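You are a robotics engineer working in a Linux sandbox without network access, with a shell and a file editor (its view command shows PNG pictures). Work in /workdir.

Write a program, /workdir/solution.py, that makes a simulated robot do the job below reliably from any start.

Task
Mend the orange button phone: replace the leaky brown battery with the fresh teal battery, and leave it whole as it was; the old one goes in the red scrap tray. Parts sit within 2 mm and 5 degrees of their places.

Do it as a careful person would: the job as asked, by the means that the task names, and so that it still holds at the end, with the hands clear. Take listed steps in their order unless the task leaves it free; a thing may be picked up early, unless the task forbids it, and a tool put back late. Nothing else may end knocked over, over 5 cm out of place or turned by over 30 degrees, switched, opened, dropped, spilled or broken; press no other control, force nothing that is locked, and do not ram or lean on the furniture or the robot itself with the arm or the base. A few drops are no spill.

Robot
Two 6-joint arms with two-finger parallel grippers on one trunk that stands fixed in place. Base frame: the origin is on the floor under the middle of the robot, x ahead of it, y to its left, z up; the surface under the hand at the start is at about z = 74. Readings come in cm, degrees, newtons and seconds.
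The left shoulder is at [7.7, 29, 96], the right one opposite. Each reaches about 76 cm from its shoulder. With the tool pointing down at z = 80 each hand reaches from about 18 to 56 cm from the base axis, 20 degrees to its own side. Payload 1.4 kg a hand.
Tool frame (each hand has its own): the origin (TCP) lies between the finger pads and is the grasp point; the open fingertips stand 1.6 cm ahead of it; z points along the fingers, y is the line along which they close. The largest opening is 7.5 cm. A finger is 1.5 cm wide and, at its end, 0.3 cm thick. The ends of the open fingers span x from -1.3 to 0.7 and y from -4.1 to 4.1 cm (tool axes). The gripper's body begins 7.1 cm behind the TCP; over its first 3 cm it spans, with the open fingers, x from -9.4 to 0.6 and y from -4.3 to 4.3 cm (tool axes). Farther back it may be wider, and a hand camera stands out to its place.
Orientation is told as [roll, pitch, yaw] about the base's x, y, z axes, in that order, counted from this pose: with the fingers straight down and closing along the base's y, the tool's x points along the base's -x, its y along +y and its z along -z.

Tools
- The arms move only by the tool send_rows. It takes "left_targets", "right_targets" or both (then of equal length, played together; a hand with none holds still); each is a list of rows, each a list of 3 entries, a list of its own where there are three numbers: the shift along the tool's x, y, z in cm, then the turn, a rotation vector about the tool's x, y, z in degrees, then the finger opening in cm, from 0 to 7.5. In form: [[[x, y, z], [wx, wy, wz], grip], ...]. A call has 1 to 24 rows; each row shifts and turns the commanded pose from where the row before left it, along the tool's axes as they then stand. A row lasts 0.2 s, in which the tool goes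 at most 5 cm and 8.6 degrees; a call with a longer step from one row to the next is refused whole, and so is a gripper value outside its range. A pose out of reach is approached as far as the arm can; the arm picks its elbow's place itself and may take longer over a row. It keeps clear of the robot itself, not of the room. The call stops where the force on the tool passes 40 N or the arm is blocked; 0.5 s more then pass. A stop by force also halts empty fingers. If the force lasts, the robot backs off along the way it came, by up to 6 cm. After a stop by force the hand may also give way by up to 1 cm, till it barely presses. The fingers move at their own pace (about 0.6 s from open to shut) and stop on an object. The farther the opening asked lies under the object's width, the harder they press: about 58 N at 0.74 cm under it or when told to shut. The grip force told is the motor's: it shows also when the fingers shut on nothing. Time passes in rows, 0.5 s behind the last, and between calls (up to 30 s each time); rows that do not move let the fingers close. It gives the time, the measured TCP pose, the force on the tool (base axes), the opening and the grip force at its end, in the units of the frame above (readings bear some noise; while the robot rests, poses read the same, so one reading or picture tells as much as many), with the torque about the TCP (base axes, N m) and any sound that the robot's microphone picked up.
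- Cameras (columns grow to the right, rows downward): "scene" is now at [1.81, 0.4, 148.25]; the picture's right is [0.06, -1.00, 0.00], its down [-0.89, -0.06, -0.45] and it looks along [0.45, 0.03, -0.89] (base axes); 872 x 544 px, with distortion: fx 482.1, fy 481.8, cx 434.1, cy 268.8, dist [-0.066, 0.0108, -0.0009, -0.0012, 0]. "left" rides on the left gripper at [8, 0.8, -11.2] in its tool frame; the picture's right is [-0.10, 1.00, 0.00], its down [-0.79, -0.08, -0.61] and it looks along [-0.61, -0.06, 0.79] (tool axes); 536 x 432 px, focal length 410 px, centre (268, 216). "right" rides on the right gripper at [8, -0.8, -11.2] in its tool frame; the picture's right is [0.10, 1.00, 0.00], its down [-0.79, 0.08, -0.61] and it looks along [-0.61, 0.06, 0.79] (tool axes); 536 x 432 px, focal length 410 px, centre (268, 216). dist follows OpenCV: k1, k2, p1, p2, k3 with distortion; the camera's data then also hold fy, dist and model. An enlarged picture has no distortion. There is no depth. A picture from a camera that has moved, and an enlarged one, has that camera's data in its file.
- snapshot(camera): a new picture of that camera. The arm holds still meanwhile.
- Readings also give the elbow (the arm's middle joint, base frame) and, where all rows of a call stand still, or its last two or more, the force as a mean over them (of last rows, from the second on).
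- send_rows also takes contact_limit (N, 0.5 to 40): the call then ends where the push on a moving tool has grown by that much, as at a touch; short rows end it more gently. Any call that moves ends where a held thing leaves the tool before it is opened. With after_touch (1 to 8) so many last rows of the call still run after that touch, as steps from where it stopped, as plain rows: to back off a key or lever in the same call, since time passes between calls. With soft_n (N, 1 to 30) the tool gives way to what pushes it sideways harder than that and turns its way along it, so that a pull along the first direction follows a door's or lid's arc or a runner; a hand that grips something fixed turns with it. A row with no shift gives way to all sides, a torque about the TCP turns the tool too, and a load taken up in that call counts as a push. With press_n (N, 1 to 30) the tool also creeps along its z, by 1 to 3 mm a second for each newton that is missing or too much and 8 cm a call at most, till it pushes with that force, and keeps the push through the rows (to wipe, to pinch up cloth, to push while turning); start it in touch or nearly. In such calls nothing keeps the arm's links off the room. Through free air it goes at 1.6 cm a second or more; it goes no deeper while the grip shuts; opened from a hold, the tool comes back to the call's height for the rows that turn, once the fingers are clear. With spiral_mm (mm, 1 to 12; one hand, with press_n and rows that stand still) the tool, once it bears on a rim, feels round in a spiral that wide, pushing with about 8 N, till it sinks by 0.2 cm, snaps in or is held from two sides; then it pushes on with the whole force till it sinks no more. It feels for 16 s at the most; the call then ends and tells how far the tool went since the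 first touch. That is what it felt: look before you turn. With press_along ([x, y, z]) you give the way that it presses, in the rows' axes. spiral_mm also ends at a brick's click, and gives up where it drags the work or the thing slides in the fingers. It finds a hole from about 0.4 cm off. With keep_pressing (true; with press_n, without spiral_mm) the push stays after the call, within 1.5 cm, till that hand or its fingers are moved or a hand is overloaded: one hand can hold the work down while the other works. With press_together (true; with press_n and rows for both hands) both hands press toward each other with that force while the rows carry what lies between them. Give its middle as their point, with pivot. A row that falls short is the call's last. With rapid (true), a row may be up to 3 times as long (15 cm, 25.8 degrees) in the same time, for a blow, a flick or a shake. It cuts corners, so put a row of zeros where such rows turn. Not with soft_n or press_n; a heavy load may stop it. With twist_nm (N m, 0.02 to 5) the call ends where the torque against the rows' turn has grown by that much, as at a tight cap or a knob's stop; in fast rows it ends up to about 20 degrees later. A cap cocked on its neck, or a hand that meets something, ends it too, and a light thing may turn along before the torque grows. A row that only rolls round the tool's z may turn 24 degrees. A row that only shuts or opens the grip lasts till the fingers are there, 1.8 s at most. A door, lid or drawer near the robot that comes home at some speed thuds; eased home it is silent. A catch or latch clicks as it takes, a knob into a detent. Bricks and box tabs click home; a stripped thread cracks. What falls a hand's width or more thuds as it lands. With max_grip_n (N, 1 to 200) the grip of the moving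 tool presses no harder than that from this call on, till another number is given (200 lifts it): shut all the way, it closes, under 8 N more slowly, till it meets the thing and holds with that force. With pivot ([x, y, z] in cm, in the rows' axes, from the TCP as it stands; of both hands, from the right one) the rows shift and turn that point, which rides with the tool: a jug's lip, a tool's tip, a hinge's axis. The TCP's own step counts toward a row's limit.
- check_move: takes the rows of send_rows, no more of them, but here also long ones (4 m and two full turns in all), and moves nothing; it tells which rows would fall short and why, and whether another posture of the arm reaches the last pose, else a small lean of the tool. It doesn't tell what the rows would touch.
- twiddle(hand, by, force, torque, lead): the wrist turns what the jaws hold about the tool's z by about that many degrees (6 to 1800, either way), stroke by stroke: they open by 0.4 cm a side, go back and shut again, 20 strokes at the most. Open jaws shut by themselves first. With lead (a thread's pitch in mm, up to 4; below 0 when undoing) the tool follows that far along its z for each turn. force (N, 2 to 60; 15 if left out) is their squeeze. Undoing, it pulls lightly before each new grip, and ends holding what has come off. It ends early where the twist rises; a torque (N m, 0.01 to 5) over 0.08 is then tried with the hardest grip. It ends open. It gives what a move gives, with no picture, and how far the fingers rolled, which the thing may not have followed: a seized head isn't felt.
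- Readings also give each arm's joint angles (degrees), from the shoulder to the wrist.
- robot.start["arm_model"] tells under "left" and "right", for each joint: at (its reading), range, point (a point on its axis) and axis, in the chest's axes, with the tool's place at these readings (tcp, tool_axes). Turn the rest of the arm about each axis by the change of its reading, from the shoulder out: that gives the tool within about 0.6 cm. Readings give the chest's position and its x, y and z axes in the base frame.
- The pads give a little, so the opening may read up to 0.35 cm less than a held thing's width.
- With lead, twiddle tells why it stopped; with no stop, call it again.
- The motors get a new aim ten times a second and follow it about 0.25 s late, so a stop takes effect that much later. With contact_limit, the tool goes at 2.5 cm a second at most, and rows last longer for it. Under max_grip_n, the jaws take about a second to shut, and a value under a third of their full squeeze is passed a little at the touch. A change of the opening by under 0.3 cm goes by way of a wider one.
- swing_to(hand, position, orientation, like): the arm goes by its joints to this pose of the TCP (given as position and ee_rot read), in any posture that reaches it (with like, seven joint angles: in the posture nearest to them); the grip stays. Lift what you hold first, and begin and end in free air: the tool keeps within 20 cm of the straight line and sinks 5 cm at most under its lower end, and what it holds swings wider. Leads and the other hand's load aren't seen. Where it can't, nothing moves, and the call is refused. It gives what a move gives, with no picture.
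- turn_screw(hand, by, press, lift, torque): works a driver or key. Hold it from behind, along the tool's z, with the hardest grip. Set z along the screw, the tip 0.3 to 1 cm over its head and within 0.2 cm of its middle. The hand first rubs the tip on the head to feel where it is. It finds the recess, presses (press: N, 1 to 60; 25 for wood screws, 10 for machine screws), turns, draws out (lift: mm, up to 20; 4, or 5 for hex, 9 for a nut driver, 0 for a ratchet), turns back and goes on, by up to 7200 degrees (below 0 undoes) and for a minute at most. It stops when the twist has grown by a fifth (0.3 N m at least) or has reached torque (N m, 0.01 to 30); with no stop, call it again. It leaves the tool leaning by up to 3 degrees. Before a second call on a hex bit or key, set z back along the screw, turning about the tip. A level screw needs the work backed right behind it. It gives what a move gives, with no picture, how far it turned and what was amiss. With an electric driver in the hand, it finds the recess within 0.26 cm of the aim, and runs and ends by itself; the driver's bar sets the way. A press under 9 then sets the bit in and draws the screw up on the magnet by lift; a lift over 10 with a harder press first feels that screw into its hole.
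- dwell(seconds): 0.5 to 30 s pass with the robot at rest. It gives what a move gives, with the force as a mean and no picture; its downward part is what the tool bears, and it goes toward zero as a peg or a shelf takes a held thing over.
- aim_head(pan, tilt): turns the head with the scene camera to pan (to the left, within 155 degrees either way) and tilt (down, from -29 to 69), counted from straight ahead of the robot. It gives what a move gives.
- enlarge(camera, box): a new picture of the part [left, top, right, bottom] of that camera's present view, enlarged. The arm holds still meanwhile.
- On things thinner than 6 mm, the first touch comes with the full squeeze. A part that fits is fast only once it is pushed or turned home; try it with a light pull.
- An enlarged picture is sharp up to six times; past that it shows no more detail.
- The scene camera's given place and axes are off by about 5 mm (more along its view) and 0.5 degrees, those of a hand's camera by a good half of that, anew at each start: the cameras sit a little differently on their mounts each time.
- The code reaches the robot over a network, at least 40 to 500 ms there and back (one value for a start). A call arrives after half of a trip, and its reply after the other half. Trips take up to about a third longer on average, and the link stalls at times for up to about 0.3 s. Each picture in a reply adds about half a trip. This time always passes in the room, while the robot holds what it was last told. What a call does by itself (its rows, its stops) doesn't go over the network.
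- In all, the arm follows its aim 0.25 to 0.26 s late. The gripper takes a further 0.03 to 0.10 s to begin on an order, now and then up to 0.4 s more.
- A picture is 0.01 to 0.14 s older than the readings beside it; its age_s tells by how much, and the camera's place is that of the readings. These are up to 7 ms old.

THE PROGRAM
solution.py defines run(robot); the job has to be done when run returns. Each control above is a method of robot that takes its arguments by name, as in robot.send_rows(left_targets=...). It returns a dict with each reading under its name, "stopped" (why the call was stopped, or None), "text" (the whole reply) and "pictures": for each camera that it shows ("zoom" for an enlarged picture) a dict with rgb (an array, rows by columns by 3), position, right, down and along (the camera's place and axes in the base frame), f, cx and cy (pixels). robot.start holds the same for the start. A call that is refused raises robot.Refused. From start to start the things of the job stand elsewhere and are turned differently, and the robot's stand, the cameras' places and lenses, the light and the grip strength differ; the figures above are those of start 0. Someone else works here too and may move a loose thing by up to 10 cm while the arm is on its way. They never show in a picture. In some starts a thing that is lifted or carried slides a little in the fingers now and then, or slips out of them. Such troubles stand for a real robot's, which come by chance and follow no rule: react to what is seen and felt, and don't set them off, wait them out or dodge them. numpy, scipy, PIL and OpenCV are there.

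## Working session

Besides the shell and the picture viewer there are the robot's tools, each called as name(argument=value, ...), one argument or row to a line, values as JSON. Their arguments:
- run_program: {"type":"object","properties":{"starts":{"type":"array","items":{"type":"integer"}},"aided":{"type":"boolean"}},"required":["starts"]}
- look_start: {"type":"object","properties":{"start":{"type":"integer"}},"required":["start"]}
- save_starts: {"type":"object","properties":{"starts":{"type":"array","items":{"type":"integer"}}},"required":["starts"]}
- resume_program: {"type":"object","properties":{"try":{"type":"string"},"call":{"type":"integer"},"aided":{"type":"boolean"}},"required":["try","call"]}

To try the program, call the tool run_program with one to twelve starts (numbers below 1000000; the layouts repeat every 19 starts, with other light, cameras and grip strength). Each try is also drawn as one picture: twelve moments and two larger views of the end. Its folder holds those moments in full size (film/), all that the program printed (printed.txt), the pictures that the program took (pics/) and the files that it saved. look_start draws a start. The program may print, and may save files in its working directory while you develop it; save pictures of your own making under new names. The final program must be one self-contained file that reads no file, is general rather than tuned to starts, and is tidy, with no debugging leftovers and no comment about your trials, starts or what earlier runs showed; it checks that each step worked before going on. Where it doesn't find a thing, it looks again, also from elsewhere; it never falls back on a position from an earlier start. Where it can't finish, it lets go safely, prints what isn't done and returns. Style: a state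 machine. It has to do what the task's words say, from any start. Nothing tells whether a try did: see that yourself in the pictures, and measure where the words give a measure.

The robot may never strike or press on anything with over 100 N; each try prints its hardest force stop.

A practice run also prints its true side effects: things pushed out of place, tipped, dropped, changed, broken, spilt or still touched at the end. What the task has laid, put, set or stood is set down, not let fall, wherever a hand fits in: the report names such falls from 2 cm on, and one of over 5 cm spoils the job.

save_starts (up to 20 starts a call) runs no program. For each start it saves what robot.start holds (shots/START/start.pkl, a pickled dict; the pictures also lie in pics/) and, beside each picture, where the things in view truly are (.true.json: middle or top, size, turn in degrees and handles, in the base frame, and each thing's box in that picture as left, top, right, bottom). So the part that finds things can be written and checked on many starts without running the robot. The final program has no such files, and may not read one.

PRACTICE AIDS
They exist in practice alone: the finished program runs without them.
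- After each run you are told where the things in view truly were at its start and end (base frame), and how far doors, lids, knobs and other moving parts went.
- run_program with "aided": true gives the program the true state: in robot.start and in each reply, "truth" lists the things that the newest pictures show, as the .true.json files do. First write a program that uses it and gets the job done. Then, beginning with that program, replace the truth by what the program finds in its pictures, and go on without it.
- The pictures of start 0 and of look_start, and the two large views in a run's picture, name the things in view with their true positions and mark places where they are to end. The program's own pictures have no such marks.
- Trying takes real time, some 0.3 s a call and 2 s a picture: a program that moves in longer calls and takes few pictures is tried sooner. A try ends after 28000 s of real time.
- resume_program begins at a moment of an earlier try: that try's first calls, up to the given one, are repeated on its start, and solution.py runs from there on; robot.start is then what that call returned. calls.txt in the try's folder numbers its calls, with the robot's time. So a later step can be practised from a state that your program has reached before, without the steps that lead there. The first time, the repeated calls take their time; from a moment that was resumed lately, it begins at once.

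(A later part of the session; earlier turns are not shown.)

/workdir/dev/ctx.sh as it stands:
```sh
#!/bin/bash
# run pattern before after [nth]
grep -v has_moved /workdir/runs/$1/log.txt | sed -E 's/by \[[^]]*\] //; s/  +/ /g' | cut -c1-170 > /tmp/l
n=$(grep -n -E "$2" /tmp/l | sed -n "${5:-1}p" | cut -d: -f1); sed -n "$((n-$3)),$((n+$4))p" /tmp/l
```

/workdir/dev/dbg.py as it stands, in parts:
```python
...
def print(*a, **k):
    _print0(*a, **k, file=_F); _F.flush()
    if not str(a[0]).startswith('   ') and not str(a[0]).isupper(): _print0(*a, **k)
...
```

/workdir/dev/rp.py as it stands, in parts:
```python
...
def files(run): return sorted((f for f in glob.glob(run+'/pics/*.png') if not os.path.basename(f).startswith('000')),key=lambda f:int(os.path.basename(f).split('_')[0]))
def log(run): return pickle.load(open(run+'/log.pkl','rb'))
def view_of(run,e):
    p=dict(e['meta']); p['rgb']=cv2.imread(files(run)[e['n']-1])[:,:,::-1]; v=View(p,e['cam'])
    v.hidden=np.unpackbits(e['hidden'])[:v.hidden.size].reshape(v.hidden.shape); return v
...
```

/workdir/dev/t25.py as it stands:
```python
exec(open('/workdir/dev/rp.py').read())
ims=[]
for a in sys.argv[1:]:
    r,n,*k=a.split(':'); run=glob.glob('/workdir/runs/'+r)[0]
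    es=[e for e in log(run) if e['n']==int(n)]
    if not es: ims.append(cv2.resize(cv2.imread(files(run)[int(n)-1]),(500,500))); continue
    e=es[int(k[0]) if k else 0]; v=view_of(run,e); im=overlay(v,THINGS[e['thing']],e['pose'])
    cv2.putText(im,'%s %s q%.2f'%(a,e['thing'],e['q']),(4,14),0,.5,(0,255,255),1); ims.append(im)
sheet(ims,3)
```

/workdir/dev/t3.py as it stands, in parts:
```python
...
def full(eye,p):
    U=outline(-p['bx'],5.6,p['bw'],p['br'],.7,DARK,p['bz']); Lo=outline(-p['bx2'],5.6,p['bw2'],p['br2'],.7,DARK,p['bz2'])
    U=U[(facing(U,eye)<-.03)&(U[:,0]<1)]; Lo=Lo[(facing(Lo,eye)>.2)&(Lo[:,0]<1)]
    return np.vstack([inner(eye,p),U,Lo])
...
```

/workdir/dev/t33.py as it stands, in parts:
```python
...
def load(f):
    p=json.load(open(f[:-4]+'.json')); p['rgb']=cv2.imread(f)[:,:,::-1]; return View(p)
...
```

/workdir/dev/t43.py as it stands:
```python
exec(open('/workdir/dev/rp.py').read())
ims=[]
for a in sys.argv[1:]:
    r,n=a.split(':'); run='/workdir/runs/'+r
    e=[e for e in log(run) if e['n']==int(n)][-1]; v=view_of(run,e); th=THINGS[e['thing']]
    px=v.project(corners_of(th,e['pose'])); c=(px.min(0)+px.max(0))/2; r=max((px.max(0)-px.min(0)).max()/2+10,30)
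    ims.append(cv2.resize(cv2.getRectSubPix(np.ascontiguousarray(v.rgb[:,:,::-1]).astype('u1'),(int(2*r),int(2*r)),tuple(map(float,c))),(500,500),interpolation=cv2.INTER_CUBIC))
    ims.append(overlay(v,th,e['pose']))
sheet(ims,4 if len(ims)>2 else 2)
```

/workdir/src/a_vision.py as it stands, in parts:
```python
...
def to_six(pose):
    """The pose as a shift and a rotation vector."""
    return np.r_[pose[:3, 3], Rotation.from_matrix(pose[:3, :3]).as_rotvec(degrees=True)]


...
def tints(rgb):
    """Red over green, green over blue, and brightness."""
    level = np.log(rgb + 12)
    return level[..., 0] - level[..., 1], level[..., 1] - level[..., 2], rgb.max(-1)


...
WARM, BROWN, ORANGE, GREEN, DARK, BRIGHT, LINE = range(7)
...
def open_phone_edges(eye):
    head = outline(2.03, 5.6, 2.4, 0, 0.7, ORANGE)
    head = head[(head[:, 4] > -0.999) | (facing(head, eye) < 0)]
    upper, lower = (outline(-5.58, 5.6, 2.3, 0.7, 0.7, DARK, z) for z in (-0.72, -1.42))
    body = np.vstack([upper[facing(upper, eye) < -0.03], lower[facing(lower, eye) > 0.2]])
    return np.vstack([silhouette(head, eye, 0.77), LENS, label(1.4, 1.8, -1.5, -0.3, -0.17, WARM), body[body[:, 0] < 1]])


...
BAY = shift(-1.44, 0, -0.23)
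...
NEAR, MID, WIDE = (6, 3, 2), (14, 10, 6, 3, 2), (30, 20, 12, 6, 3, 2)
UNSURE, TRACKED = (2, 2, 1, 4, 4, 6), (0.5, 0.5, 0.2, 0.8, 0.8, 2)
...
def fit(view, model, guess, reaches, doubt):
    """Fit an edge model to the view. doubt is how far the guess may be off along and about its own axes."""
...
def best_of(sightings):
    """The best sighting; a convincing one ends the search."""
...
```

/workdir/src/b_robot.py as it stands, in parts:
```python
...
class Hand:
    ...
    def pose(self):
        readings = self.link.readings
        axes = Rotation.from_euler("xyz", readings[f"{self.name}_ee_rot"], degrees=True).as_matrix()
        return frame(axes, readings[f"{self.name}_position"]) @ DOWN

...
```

View /workdir/v/m.jpg

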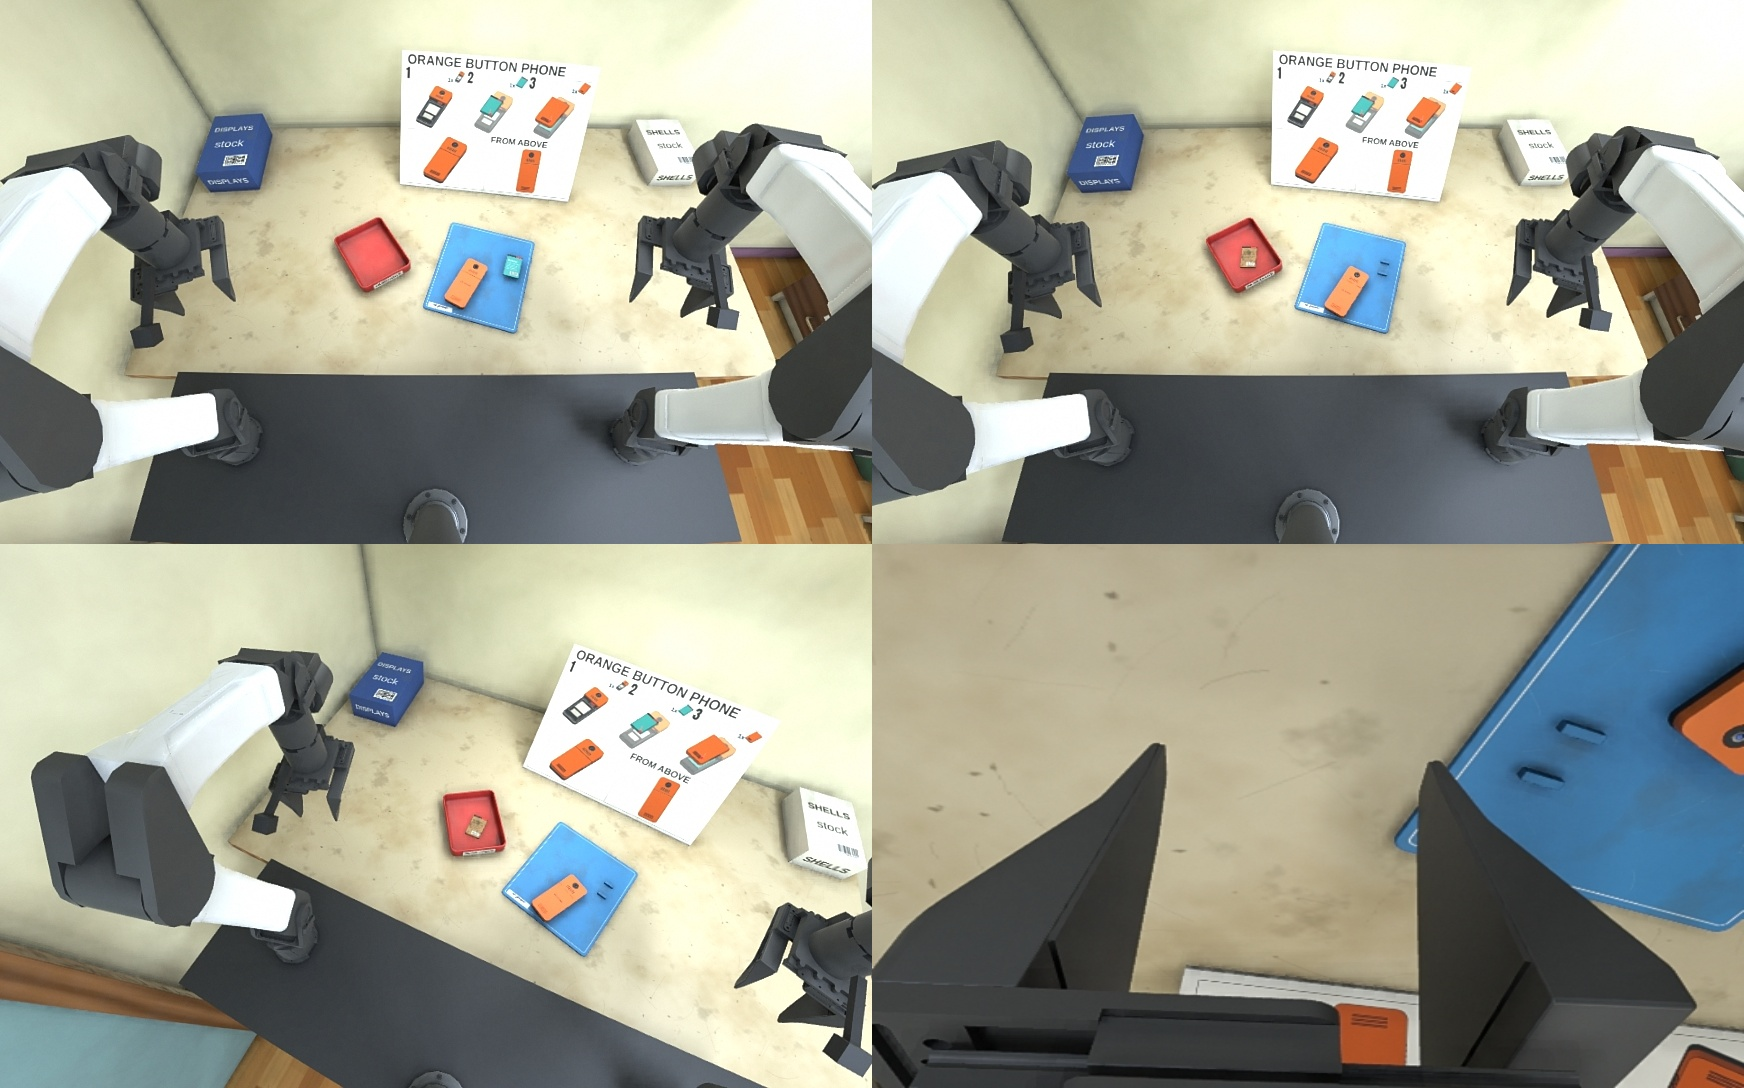

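```bash
cd /workdir; ls shots | wc -l; ls shots/$(ls shots | head -1) shots/$(ls shots | head -1)/pics; cat shots/$(ls shots | head -1)/pics/*scene*.true.json | head -c 1500; python3 - <<'E'
exec(open('dev/rp.py').read())
run='/workdir/runs/042_start149'; f=files(run)
im=cv2.imread(f[2])[:,:,::-1].astype(float)
for n,(x,y) in dict(phone=(464,288),tray=(373,256),table=(300,200),pad=(490,240),fresh=(512,262)).items():
    p=im[y-2:y+3,x-2:x+3].reshape(-1,3).mean(0); print(n,p,np.round(tints(p),2))
E
```

```text
20
shots/0:
pics
start.pkl

shots/0/pics:
000_left.json
000_left.png
000_left.true.json
000_right.json
000_right.png
000_right.true.json
000_scene.json
000_scene.png
000_scene.true.json
{"time_s": 0.0, "things": [{"name": "orange button phone", "centre": [37.4, -5.7, 75.3], "size": [4.8, 11.2, 1.5], "yaw": -124.0, "tilt": 0, "foot_top_z": [74.6, 76.1], "box": [460, 242, 519, 306]}, {"name": "fresh teal battery", "centre": [38.5, -13.6, 75.6], "size": [3.4, 5.3, 0.6], "yaw": -122.0, "tilt": 0, "foot_top_z": [75.3, 75.8], "box": [520, 253, 554, 287]}, {"name": "orange battery cover", "centre": [35.9, -4.7, 75.7], "size": [4.8, 7.6, 0.8], "yaw": -124.0, "tilt": 0, "foot_top_z": [75.3, 76.1], "box": [460, 256, 509, 305]}, {"name": "scrap", "top": [33.9, 23.1, 74.4], "size": [11.4, 14.4], "yaw": -90.0}, {"name": "red scrap tray", "centre": [33.9, 23.1, 75.5], "size": [12.0, 15.0, 3.0], "yaw": -90.0, "tilt": 0, "foot_top_z": [74.0, 77.0], "box": [270, 236, 358, 328]}, {"name": "blue repair pad", "centre": [39.2, -6.7, 74.6], "size": [20.0, 23.0, 1.3], "yaw": -122.0, "tilt": 0, "foot_top_z": [74.0, 75.3], "box": [410, 195, 577, 352]}, {"name": "battery leaflet", "centre": [71.4, -16.7, 87.3], "size": [42.0, 19.3, 26.5], "yaw": -77.0, "tilt": 0, "foot_top_z": [74.0, 100.5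], "box": [436, -23, 695, 179]}]}phone [254.84 171.84 110.4 ] [  0.37   0.41 254.84]
tray [254.52 106.16 102.04] [  0.81   0.04 254.52]
table [217.44 210.96 174.36] [  0.03   0.18 217.44]
pad [102.76 190.24 254.2 ] [ -0.57  -0.27 254.2 ]
fresh [134.96 237.64 239.56] [ -0.53  -0.01 239.56]
```

save_starts(
  starts=[2000,2001,2002,2003,2004,2005,2006,2007,2008,2009,2010,2011,2012,2013,2014,2015,2016,2017,2018,2019],
)

```text
shots/2000: start.pkl, pics/000_scene.true.json, pics/000_right.true.json, pics/000_left.true.json
shots/2001: start.pkl, pics/000_scene.true.json, pics/000_right.true.json, pics/000_left.true.json
shots/2002: start.pkl, pics/000_scene.true.json, pics/000_right.true.json, pics/000_left.true.json
shots/2003: start.pkl, pics/000_scene.true.json, pics/000_right.true.json, pics/000_left.true.json
shots/2004: start.pkl, pics/000_scene.true.json, pics/000_right.true.json, pics/000_left.true.json
shots/2005: start.pkl, pics/000_scene.true.json, pics/000_right.true.json, pics/000_left.true.json
shots/2006: start.pkl, pics/000_scene.true.json, pics/000_right.true.json, pics/000_left.true.json
shots/2007: start.pkl, pics/000_scene.true.json, pics/000_right.true.json, pics/000_left.true.json
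shots/2008: start.pkl, pics/000_scene.true.json, pics/000_right.true.json, pics/000_left.true.json
shots/2009: start.pkl, pics/000_scene.true.json, pics/000_right.true.json, pics/000_left.true.json
shots/2010: start.pkl, pics/000_scene.true.json, pics/000_right.true.json, pics/000_left.true.json
shots/2011: start.pkl, pics/000_scene.true.json, pics/000_right.true.json, pics/000_left.true.json
shots/2012: start.pkl, pics/000_scene.true.json, pics/000_right.true.json, pics/000_left.true.json
shots/2013: start.pkl, pics/000_scene.true.json, pics/000_right.true.json, pics/000_left.true.json
shots/2014: start.pkl, pics/000_scene.true.json, pics/000_right.true.json, pics/000_left.true.json
shots/2015: start.pkl, pics/000_scene.true.json, pics/000_right.true.json, pics/000_left.true.json
shots/2016: start.pkl, pics/000_scene.true.json, pics/000_right.true.json, pics/000_left.true.json
shots/2017: start.pkl, pics/000_scene.true.json, pics/000_right.true.json, pics/000_left.true.json
shots/2018: start.pkl, pics/000_scene.true.json, pics/000_right.true.json, pics/000_left.true.json
shots/2019: start.pkl, pics/000_scene.true.json, pics/000_right.true.json, pics/000_left.true.json
```

```bash
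cd /workdir; ls runs/042_start149/pics | head -12; dev/ctx.sh 042_start140 "does not see" 14 2; dev/ctx.sh 042_start150 "does not see" 14 2
```

```text
000_left.json
000_left.png
000_right.json
000_right.png
000_scene.json
000_scene.png
003_right.json
003_right.png
007_left.json
007_left.png
009_scene.json
009_scene.png
 #38 recognise open phone q0.99 [ 49.2 -7.33 77.19 -0.25 -0.2 -10.93] find<locate<survey
 #38 share orange 0.90
FIND_PART
 #39 spot fresh battery [(0.89, array([ 46.5 , -15.25, -25. ]))]
 #40 recognise fresh battery q0.99 [ 46.22 -15.12 75.85 -0.34 -1.4 -23.17] find<locate<find_part
 #40 share teal 0.87
TAKE_PART
 R t176 move<go<hover n16 -> [48.44, -7.31, 82.1] [-0.2, -11.6, -10.6] F [-6.2, -3.5, -0.6] w 5.92 
 #41 follow open phone q0.57 [49.99 -6.39 75.7 1.37 -3.16 -8.52] seek<hover<take_part
 #41 spot open phone [(0.57, array([ 49.67, -6.2 , -10. ])), (0.53, array([ 57.17, -7.7 , 170. ])), (0.3, array([ 51.92, -10.45, 65. ])), (0.29, array([54.92, -2.95, 20. 
 #41 recognise open phone q0.79 [ 49.72 -6.01 76.27 -0.91 -0.13 -13.63] search<best_of<seek
 #41 recognise open phone q0.39 [ 57.83 -7.83 76.05 2.74 -0.2 168.19] search<best_of<seek
 #41 recognise open phone q0.29 [ 51.59 -10.9 76.87 -1.3 1.77 63.99] search<best_of<seek
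 #41 recognise open phone q0.17 [53.1 -4.37 75.32 -0.09 4.9 23.17] search<best_of<seek
 trouble: the right hand does not see the open phone
RECOVER
SURVEY
 #72 follow cover q1.00 [ 28.2 -19.12 74.94 -0.88 2.16 -53.85] look<clasp<take_part
SEAT_COVER
 L t297 move<go<carry n6 -> [28.04, -18.85, 78.82] [-1.6, -22.8, -53.3] F [-0.4, 2.0, -1.3] w 4.72 
 TRUE orange battery cover [27.9, -19.2, 77.0] -53.0 1 [76.6, 77.4]
 #73 follow cover q1.00 [ 28.11 -19. 77.57 -0.3 2.7 -53.86] look<carry<carry
 L t301 move<go<carry n12 -> [33.79, -3.46, 79.34] [-1.7, -22.8, -24.6] F [0.1, -1.3, 0.2] w 4.72 
 TRUE orange battery cover [33.6, -3.9, 77.8] -25.0 1 [77.4, 78.2]
 #74 follow cover q0.76 [ 33.89 -3.54 78.11 -1.25 1.8 -25.1 ] look<carry<carry
 #75 follow cover q0.75 [ 33.91 -3.52 78.16 -1.41 0.58 -24.69] look<track<carry_to_phone
 #75 follow open phone q0.63 [ 36.84 -4.6 75.88 -0.57 2.36 -24.75] track<carry_to_phone<seat_cover
 #75 follow open phone q0.63 [ 36.85 -4.6 75.87 -0.66 2.35 -24.66] seek<track<carry_to_phone
 #75 spot open phone [(0.3, array([ 36.23, -3.43, -15. ])), (0.25, array([ 27.23, 0.07, 155. ]))]
 #75 recognise open phone q0.78 [ 37.2 -4.54 75.13 -2.78 -4.43 158.97] search<best_of<seek
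 #75 recognise open phone q0.42 [ 26.6 0.46 76.26 -0.56 1.47 155.57] search<best_of<seek
 trouble: the left hand does not see the open phone
RECOVER
PUT_ASIDE
```

```bash
cd /workdir; python3 dev/t43.py 042_start140:41 042_start150:75 ; python3 dev/t25.py 042_start140:41:0 042_start140:41:1 042_start150:75:1 042_start150:75:0 042_start150:74:0 042_start150:75:3; ls -la v/m.jpg
```

```text
-rw-r--r-- 1 agent agent 293565 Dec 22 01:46 v/m.jpg
```

View /workdir/v/m.jpg

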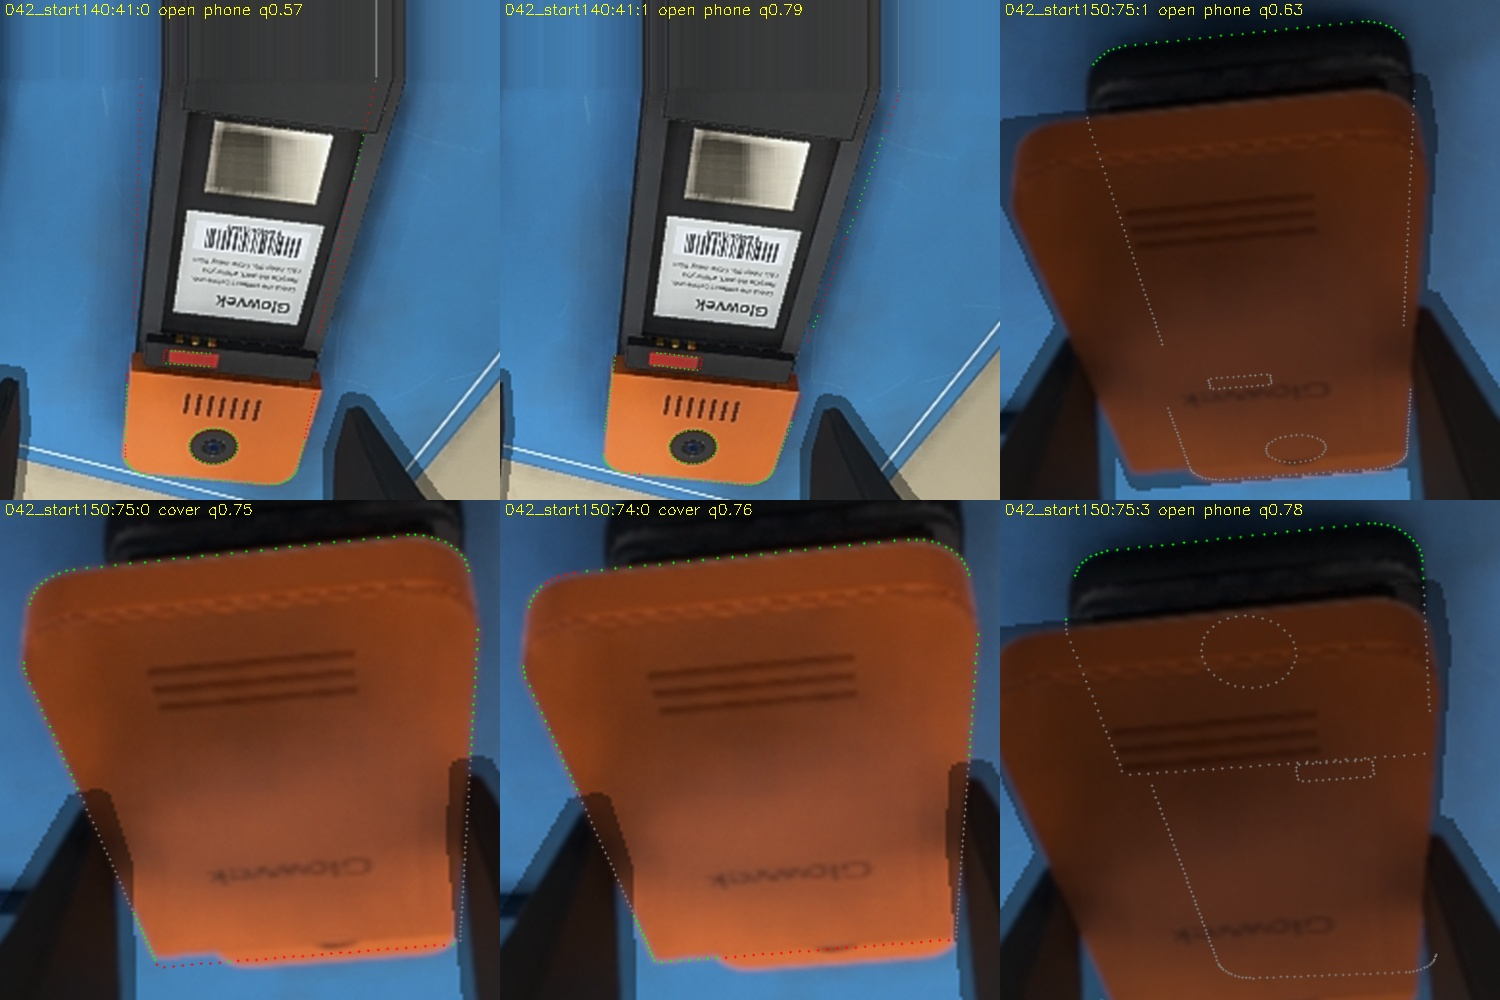

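save_starts(
  starts=[2020,2021,2022,2023,2024,2025,2026,2027,2028,2029,2030,2031,2032,2033,2034,2035,2036,2037,2038,2039],
)

```text
shots/2020: start.pkl, pics/000_scene.true.json, pics/000_right.true.json, pics/000_left.true.json
shots/2021: start.pkl, pics/000_scene.true.json, pics/000_right.true.json, pics/000_left.true.json
shots/2022: start.pkl, pics/000_scene.true.json, pics/000_right.true.json, pics/000_left.true.json
shots/2023: start.pkl, pics/000_scene.true.json, pics/000_right.true.json, pics/000_left.true.json
shots/2024: start.pkl, pics/000_scene.true.json, pics/000_right.true.json, pics/000_left.true.json
shots/2025: start.pkl, pics/000_scene.true.json, pics/000_right.true.json, pics/000_left.true.json
shots/2026: start.pkl, pics/000_scene.true.json, pics/000_right.true.json, pics/000_left.true.json
shots/2027: start.pkl, pics/000_scene.true.json, pics/000_right.true.json, pics/000_left.true.json
shots/2028: start.pkl, pics/000_scene.true.json, pics/000_right.true.json, pics/000_left.true.json
shots/2029: start.pkl, pics/000_scene.true.json, pics/000_right.true.json, pics/000_left.true.json
shots/2030: start.pkl, pics/000_scene.true.json, pics/000_right.true.json, pics/000_left.true.json
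shots/2031: start.pkl, pics/000_scene.true.json, pics/000_right.true.json, pics/000_left.true.json
shots/2032: start.pkl, pics/000_scene.true.json, pics/000_right.true.json, pics/000_left.true.json
shots/2033: start.pkl, pics/000_scene.true.json, pics/000_right.true.json, pics/000_left.true.json
shots/2034: start.pkl, pics/000_scene.true.json, pics/000_right.true.json, pics/000_left.true.json
shots/2035: start.pkl, pics/000_scene.true.json, pics/000_right.true.json, pics/000_left.true.json
shots/2036: start.pkl, pics/000_scene.true.json, pics/000_right.true.json, pics/000_left.true.json
shots/2037: start.pkl, pics/000_scene.true.json, pics/000_right.true.json, pics/000_left.true.json
shots/2038: start.pkl, pics/000_scene.true.json, pics/000_right.true.json, pics/000_left.true.json
shots/2039: start.pkl, pics/000_scene.true.json, pics/000_right.true.json, pics/000_left.true.json
```

```bash
cd /workdir; grep -n "open phone\|TRUE orange button\|fingers" runs/042_start140/log.txt | grep -v spot | cut -c1-150 | sed -n 1,60p
```

```text
1:        TRUE orange button phone [50.0, -6.2, 75.3] -10.0 0 [74.6, 76.1]
54:        TRUE orange button phone [49.9, -6.2, 75.3] -10.0 0 [74.6, 76.1]
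63:        TRUE orange button phone [50.0, -6.1, 75.3] -10.0 0 [74.6, 76.1]
67:        TRUE orange button phone [50.1, -5.9, 75.3] -9.0 0 [74.6, 76.1]
70:        TRUE orange button phone [50.2, -5.8, 75.3] -8.0 0 [74.6, 76.1]
73:        TRUE orange button phone [50.3, -5.7, 75.3] -8.0 0 [74.6, 76.1]
76:        TRUE orange button phone [50.3, -5.7, 75.3] -7.0 0 [74.6, 76.1]
80:        TRUE orange button phone [50.2, -5.8, 75.3] -8.0 0 [74.6, 76.1]
84:        TRUE orange button phone [50.2, -5.9, 75.3] -8.0 0 [74.6, 76.1]
86:        TRUE orange button phone [50.0, -6.1, 75.3] -9.0 0 [74.6, 76.1]
88:        TRUE orange button phone [49.8, -6.3, 75.3] -10.0 0 [74.6, 76.1]
90:        TRUE orange button phone [49.7, -6.5, 75.3] -11.0 0 [74.6, 76.1]
136:    #24 recognise open phone q0.99 [ 49.36  -7.36  77.19  -0.29  -0.19 -11.11] find<locate<survey
160:        TRUE orange button phone [49.5, -6.5, 75.3] -11.0 0 [74.6, 76.1]
207:    #38 recognise open phone q0.99 [ 49.2   -7.33  77.19  -0.25  -0.2  -10.93] find<locate<survey
215:    #41 follow open phone q0.57 [49.99 -6.39 75.7   1.37 -3.16 -8.52] seek<hover<take_part
217:    #41 recognise open phone q0.79 [ 49.72  -6.01  76.27  -0.91  -0.13 -13.63] search<best_of<seek
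218:    #41 recognise open phone q0.39 [ 57.83  -7.83  76.05   2.74  -0.2  168.19] search<best_of<seek
219:    #41 recognise open phone q0.29 [ 51.59 -10.9   76.87  -1.3    1.77  63.99] search<best_of<seek
220:    #41 recognise open phone q0.17 [53.1  -4.37 75.32 -0.09  4.9  23.17] search<best_of<seek
221:  trouble: the right hand does not see the open phone
231:    #45 recognise open phone q1.00 [ 49.19  -7.33  77.2   -0.21  -0.19 -10.93] find<locate<survey
239:    #48 follow open phone q0.59 [49.98 -6.36 75.73  1.32 -3.31 -8.57] seek<hover<take_part
241:    #48 recognise open phone q0.77 [ 49.83  -6.21  76.     0.52  -2.05 -10.42] search<best_of<seek
242:    #48 recognise open phone q0.39 [ 57.81  -7.76  76.12   2.31  -0.7  168.74] search<best_of<seek
243:    #48 recognise open phone q0.11 [ 53.43 -11.23  76.24   1.31  -1.74 128.89] search<best_of<seek
244:    #48 recognise open phone q0.21 [ 54.21  -2.7   75.6   -2.41  -0.87 -86.7 ] search<best_of<seek
245:  trouble: the right hand does not see the open phone
255:    #52 recognise open phone q1.00 [ 49.19  -7.33  77.2   -0.21  -0.19 -10.93] find<locate<survey
263:    #55 follow open phone q0.59 [50.   -6.31 75.77  1.38 -3.47 -8.46] seek<hover<take_part
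265:    #55 recognise open phone q0.70 [50.05 -6.3  75.7   1.49 -3.84 -8.52] search<best_of<seek
266:    #55 recognise open phone q0.36 [ 57.82  -7.71  76.16   2.46  -1.32 168.58] search<best_of<seek
267:    #55 recognise open phone q0.31 [ 51.71 -10.81  76.84  -2.33   0.89  63.79] search<best_of<seek
268:    #55 recognise open phone q0.21 [ 54.12  -2.63  75.83  -1.42  -1.69 -87.21] search<best_of<seek
269:  trouble: the right hand does not see the open phone
279:    #59 recognise open phone q1.00 [ 49.2   -7.33  77.2   -0.21  -0.2  -10.93] find<locate<survey
287:    #62 follow open phone q0.58 [50.   -6.32 75.69  1.34 -3.44 -8.49] seek<hover<take_part
289:    #62 recognise open phone q0.37 [ 57.8   -7.77  76.12   2.13   0.34 167.85] search<best_of<seek
290:    #62 recognise open phone q0.70 [50.05 -6.31 75.61  1.34 -3.88 -8.63] search<best_of<seek
291:    #62 recognise open phone q0.30 [  50.29  -11.97   77.21    4.24    1.03 -114.49] search<best_of<seek
292:    #62 recognise open phone q0.20 [ 54.42  -2.66  75.49  -2.34  -1.36 -88.39] search<best_of<seek
293:  trouble: the right hand does not see the open phone
303:    #66 recognise open phone q1.00 [ 49.2   -7.33  77.2   -0.23  -0.19 -10.93] find<locate<survey
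311:    #69 follow open phone q0.56 [50.02 -6.34 75.74  1.57 -3.27 -8.43] seek<hover<take_part
313:    #69 recognise open phone q0.69 [50.08 -6.32 75.64  1.45 -3.88 -8.68] search<best_of<seek
314:    #69 recognise open phone q0.35 [ 57.82  -7.75  76.15   2.3   -0.6  168.4 ] search<best_of<seek
315:    #69 recognise open phone q0.31 [  50.32  -11.98   77.22    4.19    1.18 -114.63] search<best_of<seek
316:    #69 recognise open phone q0.15 [  55.42   -3.32   76.22   -1.52    0.41 -157.94] search<best_of<seek
341:    #76 follow open phone q1.00 [ 49.63  -6.    76.2    0.43  -1.58 -11.63] track<carry_to_phone<seat_fresh
343:    #77 follow open phone q1.00 [ 49.64  -6.    76.21   0.33  -1.38 -11.63] track<seat<seat_fresh
349:    #78 follow open phone q0.98 [ 49.69  -6.    76.19   0.17  -1.17 -11.65] track<seat<seat_fresh
355:    #79 follow open phone q0.99 [ 49.71  -6.02  76.19   0.09  -1.11 -11.67] track<seat<seat_fresh
361:    #80 follow open phone q0.99 [ 49.72  -6.06  76.17   0.07  -1.13 -11.76] track<seat<seat_fresh
365:        TRUE orange button phone [49.6, -6.5, 75.3] -11.0 0 [74.6, 76.1]
368:    #81 follow open phone q0.99 [ 49.7   -5.99  76.22   0.05  -1.21 -11.72] track<seat<seat_fresh
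372:        TRUE orange button phone [49.8, -5.5, 75.3] -12.0 0 [74.6, 76.1]
375:        TRUE orange button phone [49.8, -5.5, 75.3] -11.0 0 [74.6, 76.1]
377:    #82 follow open phone q0.94 [ 50.01  -5.09  76.24   0.02  -1.22 -12.22] track<check_battery<seat_fresh
389:    #86 recognise open phone q1.00 [ 49.48  -6.36  77.11  -0.42  -0.32 -11.45] find<locate<survey
397:    #89 follow open phone q0.90 [ 50.31  -5.24  76.51   1.43   3.26 -10.74] seek<hover<take_part
```

save_starts(
  starts=[2040,2041,2042,2043,2044,2045,2046,2047,2048,2049,2050,2051,2052,2053,2054,2055,2056,2057,2058,2059],
)

```text
shots/2040: start.pkl, pics/000_scene.true.json, pics/000_right.true.json, pics/000_left.true.json
shots/2041: start.pkl, pics/000_scene.true.json, pics/000_right.true.json, pics/000_left.true.json
shots/2042: start.pkl, pics/000_scene.true.json, pics/000_right.true.json, pics/000_left.true.json
shots/2043: start.pkl, pics/000_scene.true.json, pics/000_right.true.json, pics/000_left.true.json
shots/2044: start.pkl, pics/000_scene.true.json, pics/000_right.true.json, pics/000_left.true.json
shots/2045: start.pkl, pics/000_scene.true.json, pics/000_right.true.json, pics/000_left.true.json
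shots/2046: start.pkl, pics/000_scene.true.json, pics/000_right.true.json, pics/000_left.true.json
shots/2047: start.pkl, pics/000_scene.true.json, pics/000_right.true.json, pics/000_left.true.json
shots/2048: start.pkl, pics/000_scene.true.json, pics/000_right.true.json, pics/000_left.true.json
shots/2049: start.pkl, pics/000_scene.true.json, pics/000_right.true.json, pics/000_left.true.json
shots/2050: start.pkl, pics/000_scene.true.json, pics/000_right.true.json, pics/000_left.true.json
shots/2051: start.pkl, pics/000_scene.true.json, pics/000_right.true.json, pics/000_left.true.json
shots/2052: start.pkl, pics/000_scene.true.json, pics/000_right.true.json, pics/000_left.true.json
shots/2053: start.pkl, pics/000_scene.true.json, pics/000_right.true.json, pics/000_left.true.json
shots/2054: start.pkl, pics/000_scene.true.json, pics/000_right.true.json, pics/000_left.true.json
shots/2055: start.pkl, pics/000_scene.true.json, pics/000_right.true.json, pics/000_left.true.json
shots/2056: start.pkl, pics/000_scene.true.json, pics/000_right.true.json, pics/000_left.true.json
shots/2057: start.pkl, pics/000_scene.true.json, pics/000_right.true.json, pics/000_left.true.json
shots/2058: start.pkl, pics/000_scene.true.json, pics/000_right.true.json, pics/000_left.true.json
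shots/2059: start.pkl, pics/000_scene.true.json, pics/000_right.true.json, pics/000_left.true.json
```

save_starts(
  starts=[2060,2061,2062,2063,2064,2065,2066,2067,2068,2069,2070,2071,2072,2073,2074,2075,2076,2077,2078,2079],
)

```text
shots/2060: start.pkl, pics/000_scene.true.json, pics/000_right.true.json, pics/000_left.true.json
shots/2061: start.pkl, pics/000_scene.true.json, pics/000_right.true.json, pics/000_left.true.json
shots/2062: start.pkl, pics/000_scene.true.json, pics/000_right.true.json, pics/000_left.true.json
shots/2063: start.pkl, pics/000_scene.true.json, pics/000_right.true.json, pics/000_left.true.json
shots/2064: start.pkl, pics/000_scene.true.json, pics/000_right.true.json, pics/000_left.true.json
shots/2065: start.pkl, pics/000_scene.true.json, pics/000_right.true.json, pics/000_left.true.json
shots/2066: start.pkl, pics/000_scene.true.json, pics/000_right.true.json, pics/000_left.true.json
shots/2067: start.pkl, pics/000_scene.true.json, pics/000_right.true.json, pics/000_left.true.json
shots/2068: start.pkl, pics/000_scene.true.json, pics/000_right.true.json, pics/000_left.true.json
shots/2069: start.pkl, pics/000_scene.true.json, pics/000_right.true.json, pics/000_left.true.json
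shots/2070: start.pkl, pics/000_scene.true.json, pics/000_right.true.json, pics/000_left.true.json
shots/2071: start.pkl, pics/000_scene.true.json, pics/000_right.true.json, pics/000_left.true.json
shots/2072: start.pkl, pics/000_scene.true.json, pics/000_right.true.json, pics/000_left.true.json
shots/2073: start.pkl, pics/000_scene.true.json, pics/000_right.true.json, pics/000_left.true.json
shots/2074: start.pkl, pics/000_scene.true.json, pics/000_right.true.json, pics/000_left.true.json
shots/2075: start.pkl, pics/000_scene.true.json, pics/000_right.true.json, pics/000_left.true.json
shots/2076: start.pkl, pics/000_scene.true.json, pics/000_right.true.json, pics/000_left.true.json
shots/2077: start.pkl, pics/000_scene.true.json, pics/000_right.true.json, pics/000_left.true.json
shots/2078: start.pkl, pics/000_scene.true.json, pics/000_right.true.json, pics/000_left.true.json
shots/2079: start.pkl, pics/000_scene.true.json, pics/000_right.true.json, pics/000_left.true.json
```

save_starts(
  starts=[2080,2081,2082,2083,2084,2085,2086,2087,2088,2089,2090,2091,2092,2093,2094,2095,2096,2097,2098,2099],
)

```text
shots/2080: start.pkl, pics/000_scene.true.json, pics/000_right.true.json, pics/000_left.true.json
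shots/2081: start.pkl, pics/000_scene.true.json, pics/000_right.true.json, pics/000_left.true.json
shots/2082: start.pkl, pics/000_scene.true.json, pics/000_right.true.json, pics/000_left.true.json
shots/2083: start.pkl, pics/000_scene.true.json, pics/000_right.true.json, pics/000_left.true.json
shots/2084: start.pkl, pics/000_scene.true.json, pics/000_right.true.json, pics/000_left.true.json
shots/2085: start.pkl, pics/000_scene.true.json, pics/000_right.true.json, pics/000_left.true.json
shots/2086: start.pkl, pics/000_scene.true.json, pics/000_right.true.json, pics/000_left.true.json
shots/2087: start.pkl, pics/000_scene.true.json, pics/000_right.true.json, pics/000_left.true.json
shots/2088: start.pkl, pics/000_scene.true.json, pics/000_right.true.json, pics/000_left.true.json
shots/2089: start.pkl, pics/000_scene.true.json, pics/000_right.true.json, pics/000_left.true.json
shots/2090: start.pkl, pics/000_scene.true.json, pics/000_right.true.json, pics/000_left.true.json
shots/2091: start.pkl, pics/000_scene.true.json, pics/000_right.true.json, pics/000_left.true.json
shots/2092: start.pkl, pics/000_scene.true.json, pics/000_right.true.json, pics/000_left.true.json
shots/2093: start.pkl, pics/000_scene.true.json, pics/000_right.true.json, pics/000_left.true.json
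shots/2094: start.pkl, pics/000_scene.true.json, pics/000_right.true.json, pics/000_left.true.json
shots/2095: start.pkl, pics/000_scene.true.json, pics/000_right.true.json, pics/000_left.true.json
shots/2096: start.pkl, pics/000_scene.true.json, pics/000_right.true.json, pics/000_left.true.json
shots/2097: start.pkl, pics/000_scene.true.json, pics/000_right.true.json, pics/000_left.true.json
shots/2098: start.pkl, pics/000_scene.true.json, pics/000_right.true.json, pics/000_left.true.json
shots/2099: start.pkl, pics/000_scene.true.json, pics/000_right.true.json, pics/000_left.true.json
```

```bash
cd /workdir; cp -r src v/src_bak5; cat > dev/t60.py <<'E'
exec(open('/workdir/dev/rp.py').read())
def open2(kind):
    def m(eye):
        e=open_phone_edges(eye).copy()
        body=(e[:,2]<-0.7)&(e[:,6]==DARK); e[body,6]=kind; return e
    return m
W=open2(WARM); B=open2(BROWN)
from multiprocessing import Pool
def job(run):
    out=[]
    try: L=log(run)
    except Exception: return out
    for e in L:
        if e['thing']!='open phone' or e['kind']!='follow': continue
        if e['doubt']==TRACKED and e['n']%3 and e['q']>0.9: continue
        v=view_of(run,e); r=[]
        for m in (open_phone_edges,W,B):
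            r.append(best_of(fit(v,m,e['guess'],re,e['doubt']) for re in (MID,NEAR,WIDE)))
        if r[0].pose is None: continue
        out.append((run.split('/')[-1],e['n'],e['doubt']==UNSURE,[x.quality for x in r],[to_six(inv(r[0].pose@BAY)@x.pose@BAY) if x.pose is not None else np.full(6,9.) for x in r[1:]]))
    return out
runs=sorted(glob.glob('/workdir/runs/03[3-9]*')+glob.glob('/workdir/runs/04*'))
with Pool(2) as p: R=sum(p.map(job,runs),[])
pickle.dump(R,open('/workdir/v/t60.pkl','wb'))
for uns in (True,False):
    S=[r for r in R if r[2]==uns]; q=np.array([r[3] for r in S]); print('unsure' if uns else 'tracked',len(S),'mean',q.mean(0),'<.8',(q<.8).mean(0),'<.9',(q<.9).mean(0),'max(0,1)<.8',(q[:,:2].max(1)<.8).mean(),(q[:,[0,2]].max(1)<.8).mean())
    for k in (0,1):
        d=np.array([r[4][k] for r in S if r[3][0]>.93 and r[3][k+1]>.85]); print(' diff',len(d),d.mean(0),d.std(0),abs(d).max(0))
E
time python3 dev/t60.py
```

```text
unsure 188 mean [0.93 0.96 0.96] <.8 [0.15 0.09 0.09] <.9 [0.2  0.11 0.11] max(0,1)<.8 0.0851063829787234 0.0851063829787234
 diff 148 [ 0.01 -0.   -0.03 -0.04 -0.2   0.04] [0.02 0.01 0.05 0.08 0.33 0.09] [0.1  0.06 0.27 0.32 1.85 0.49]
 diff 149 [ 0.01 -0.   -0.03 -0.04 -0.2   0.04] [0.02 0.01 0.05 0.08 0.33 0.09] [0.1  0.06 0.27 0.32 1.85 0.49]
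tracked 324 mean [0.96 0.96 0.96] <.8 [0.07 0.06 0.06] <.9 [0.08 0.07 0.06] max(0,1)<.8 0.05555555555555555 0.05555555555555555
 diff 296 [ 0.   -0.   -0.   -0.   -0.01  0.01] [0.01 0.   0.01 0.01 0.06 0.02] [0.09 0.01 0.09 0.1  0.59 0.15]
 diff 296 [ 0.   -0.   -0.   -0.   -0.01  0.01] [0.01 0.   0.01 0.01 0.06 0.02] [0.09 0.01 0.09 0.1  0.59 0.15]
real	2m3.197s
user	1m57.547s
sys	0m45.083s
```

```bash
cd /workdir; python3 - <<'E'
import pickle,numpy as np
np.set_printoptions(precision=2,suppress=True)
R=pickle.load(open('v/t60.pkl','rb'))
for r in R:
    if min(r[3])<.85: print(r[0],r[1],'U' if r[2] else 't',np.array(r[3]),r[4][0])
E
```

```text
033_start51 83 t [0.36 0.36 0.36] [ 0.    0.    0.   -0.   -0.01 -0.02]
033_start54 42 U [0.44 1.   1.  ] [-0.24  0.33  0.5  -0.82  1.47 -3.49]
033_start54 58 t [0.53 0.91 0.93] [ 0.01  0.34  0.07 -0.22  0.45 -3.44]
033_start60 57 t [0.21 1.   1.  ] [-0.01  0.83  0.05  0.09  0.37 -0.25]
033_start60 88 t [0.71 0.71 0.71] [ 0.  0. -0. -0. -0. -0.]
033_start64 39 U [0.59 0.99 0.99] [-0.33  0.33  0.45 -1.24  1.81 -3.27]
033_start64 80 t [0.37 0.39 0.39] [-0.02 -0.03  0.    0.04 -0.01  0.29]
034_start101 76 t [0.23 0.3  0.3 ] [ 0.3  -0.   -0.13 -0.01  0.23 -0.19]
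034_start106 102 t [0.31 0.32 0.32] [ 0.39 -0.06  0.03 -0.02 -0.02  0.53]
034_start107 121 t [0.3  0.26 0.26] [ 0.01  0.   -0.01  0.01 -0.   -0.02]
034_start108 40 U [0.81 0.94 0.99] [-0.55  0.01 -0.03  0.1  -2.9  -0.51]
034_start108 70 t [0.72 0.72 0.72] [ 0.   -0.    0.   -0.    0.    0.01]
034_start108 71 t [0.72 0.72 0.72] [ 0.    0.    0.   -0.    0.    0.01]
034_start108 81 t [0.77 0.74 0.79] [ 0.02 -0.01 -0.02  0.05 -0.08  0.09]
034_start109 49 U [0.82 1.   1.  ] [-0.03  0.01  0.05 -0.27  0.14 -0.12]
036_start111 138 U [0.56 1.   1.  ] [-0.23  0.31  0.8  -1.89  3.78 -3.01]
036_start116 96 U [0.82 0.82 0.84] [-0.   -0.   -0.02  0.1  -0.13  0.02]
036_start116 195 t [0.38 0.31 0.31] [-0.01 -0.05 -0.07  0.    0.12 -0.19]
039_start111 71 U [0.58 0.99 0.99] [-0.12  0.36  0.46 -1.51  2.36 -3.53]
039_start111 98 U [0.42 0.08 0.08] [ 0.01 -2.26  0.45 -3.56  3.39 -0.13]
039_start111 116 U [1.   0.18 1.  ] [ 0.51 -0.27 -0.08 -2.7   4.22 -2.17]
040_start127 126 t [0.62 0.62 0.62] [-0. -0. -0.  0. -0.  0.]
040_start128 55 U [0.81 1.   1.  ] [-0.09  0.02  0.21 -0.35  0.85 -0.35]
040_start128 83 t [0.73 0.97 0.97] [-0.02  0.13  0.07 -0.22  0.4  -1.39]
040_start129 139 t [0.24 0.27 0.27] [ 0.02  0.03 -0.01  0.03  0.02 -0.37]
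040_start130 111 U [0.56 0.74 0.73] [-0.06 -0.   -0.01  0.05 -0.8  -0.09]
040_start130 128 U [0.37 0.72 0.72] [ 0.11  0.42 -0.14 -0.49 -0.16 -4.02]
040_start130 145 U [0.74 0.73 0.74] [-0.01 -0.   -0.04 -0.07 -0.4   0.01]
040_start130 219 U [0.74 0.73 0.73] [ 0.01 -0.   -0.04 -0.05 -0.22  0.03]
040_start130 236 U [0.76 0.73 0.73] [ 0.02 -0.   -0.04 -0.09 -0.16  0.05]
040_start130 291 U [0.74 0.71 0.71] [-0.04 -0.   -0.03  0.05 -0.66 -0.03]
040_start130 308 U [0.74 0.74 0.74] [-0.   -0.   -0.03 -0.12 -0.3   0.  ]
040_start130 344 U [0.36 0.72 0.72] [-0.04  0.41  0.04 -0.51 -0.39 -4.04]
040_start131 91 U [0.79 0.76 0.76] [-0.01  0.   -0.03  0.03 -0.31  0.  ]
040_start131 98 U [0.79 0.77 0.78] [ 0.01  0.   -0.02  0.03 -0.15  0.01]
040_start131 105 U [0.77 0.76 0.77] [-0.    0.   -0.02  0.03 -0.2   0.01]
040_start131 112 U [0.79 0.77 0.79] [ 0.01 -0.   -0.02  0.05 -0.15  0.02]
040_start131 119 U [0.78 0.77 0.78] [ 0.01 -0.   -0.02  0.02 -0.14  0.03]
040_start131 126 U [0.78 0.76 0.76] [ 0.   -0.   -0.03  0.05 -0.22  0.02]
041_start133 233 t [0.64 0.64 0.64] [-0.   -0.    0.    0.   -0.    0.02]
041_start136 60 U [0.56 1.   1.  ] [-0.13  0.33  0.45 -1.33  2.39 -3.4 ]
041_start136 73 U [0.56 1.   1.  ] [-0.15  0.32  0.48 -1.55  2.39 -3.29]
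041_start137 51 U [0.74 1.   1.  ] [-0.46 -0.    0.    0.2  -4.07  0.06]
041_start139 135 t [0.85 0.84 0.84] [ 0.02 -0.   -0.03  0.01 -0.12  0.07]
041_start139 154 t [0.37 0.39 0.39] [-0.01 -0.01 -0.   -0.02  0.01  0.1 ]
042_start140 41 U [0.57 1.   1.  ] [-0.21  0.29  0.42 -1.92  1.76 -3.12]
042_start140 48 U [0.59 1.   1.  ] [-0.21  0.29  0.43 -1.89  1.82 -3.1 ]
042_start140 55 U [0.59 1.   1.  ] [-0.22  0.29  0.45 -1.87  1.93 -3.11]
042_start140 62 U [0.58 1.   1.  ] [-0.22  0.29  0.46 -1.93  1.93 -3.12]
042_start140 69 U [0.56 1.   1.  ] [-0.24  0.29  0.47 -1.92  1.85 -3.1 ]
042_start146 83 t [0.34 0.34 0.34] [-0.02  0.03  0.08  0.01 -0.17 -0.04]
042_start147 84 t [0.35 0.32 0.34] [ 0.    0.   -0.    0.01 -0.01 -0.04]
042_start148 55 t [0.73 1.   0.99] [-0.02  0.11  0.06 -0.13  0.32 -1.29]
042_start149 98 U [0.72 1.   1.  ] [ 0.49  0.15  0.56 -1.39  8.48 -1.84]
042_start149 116 t [0.39 0.37 0.37] [-0.    0.01  0.    0.03 -0.05 -0.02]
042_start150 75 t [0.63 0.63 0.63] [ 0.01 -0.   -0.    0.   -0.01 -0.01]
042_start150 75 U [0.63 0.63 0.63] [ 0.01 -0.   -0.01  0.   -0.02 -0.02]
```

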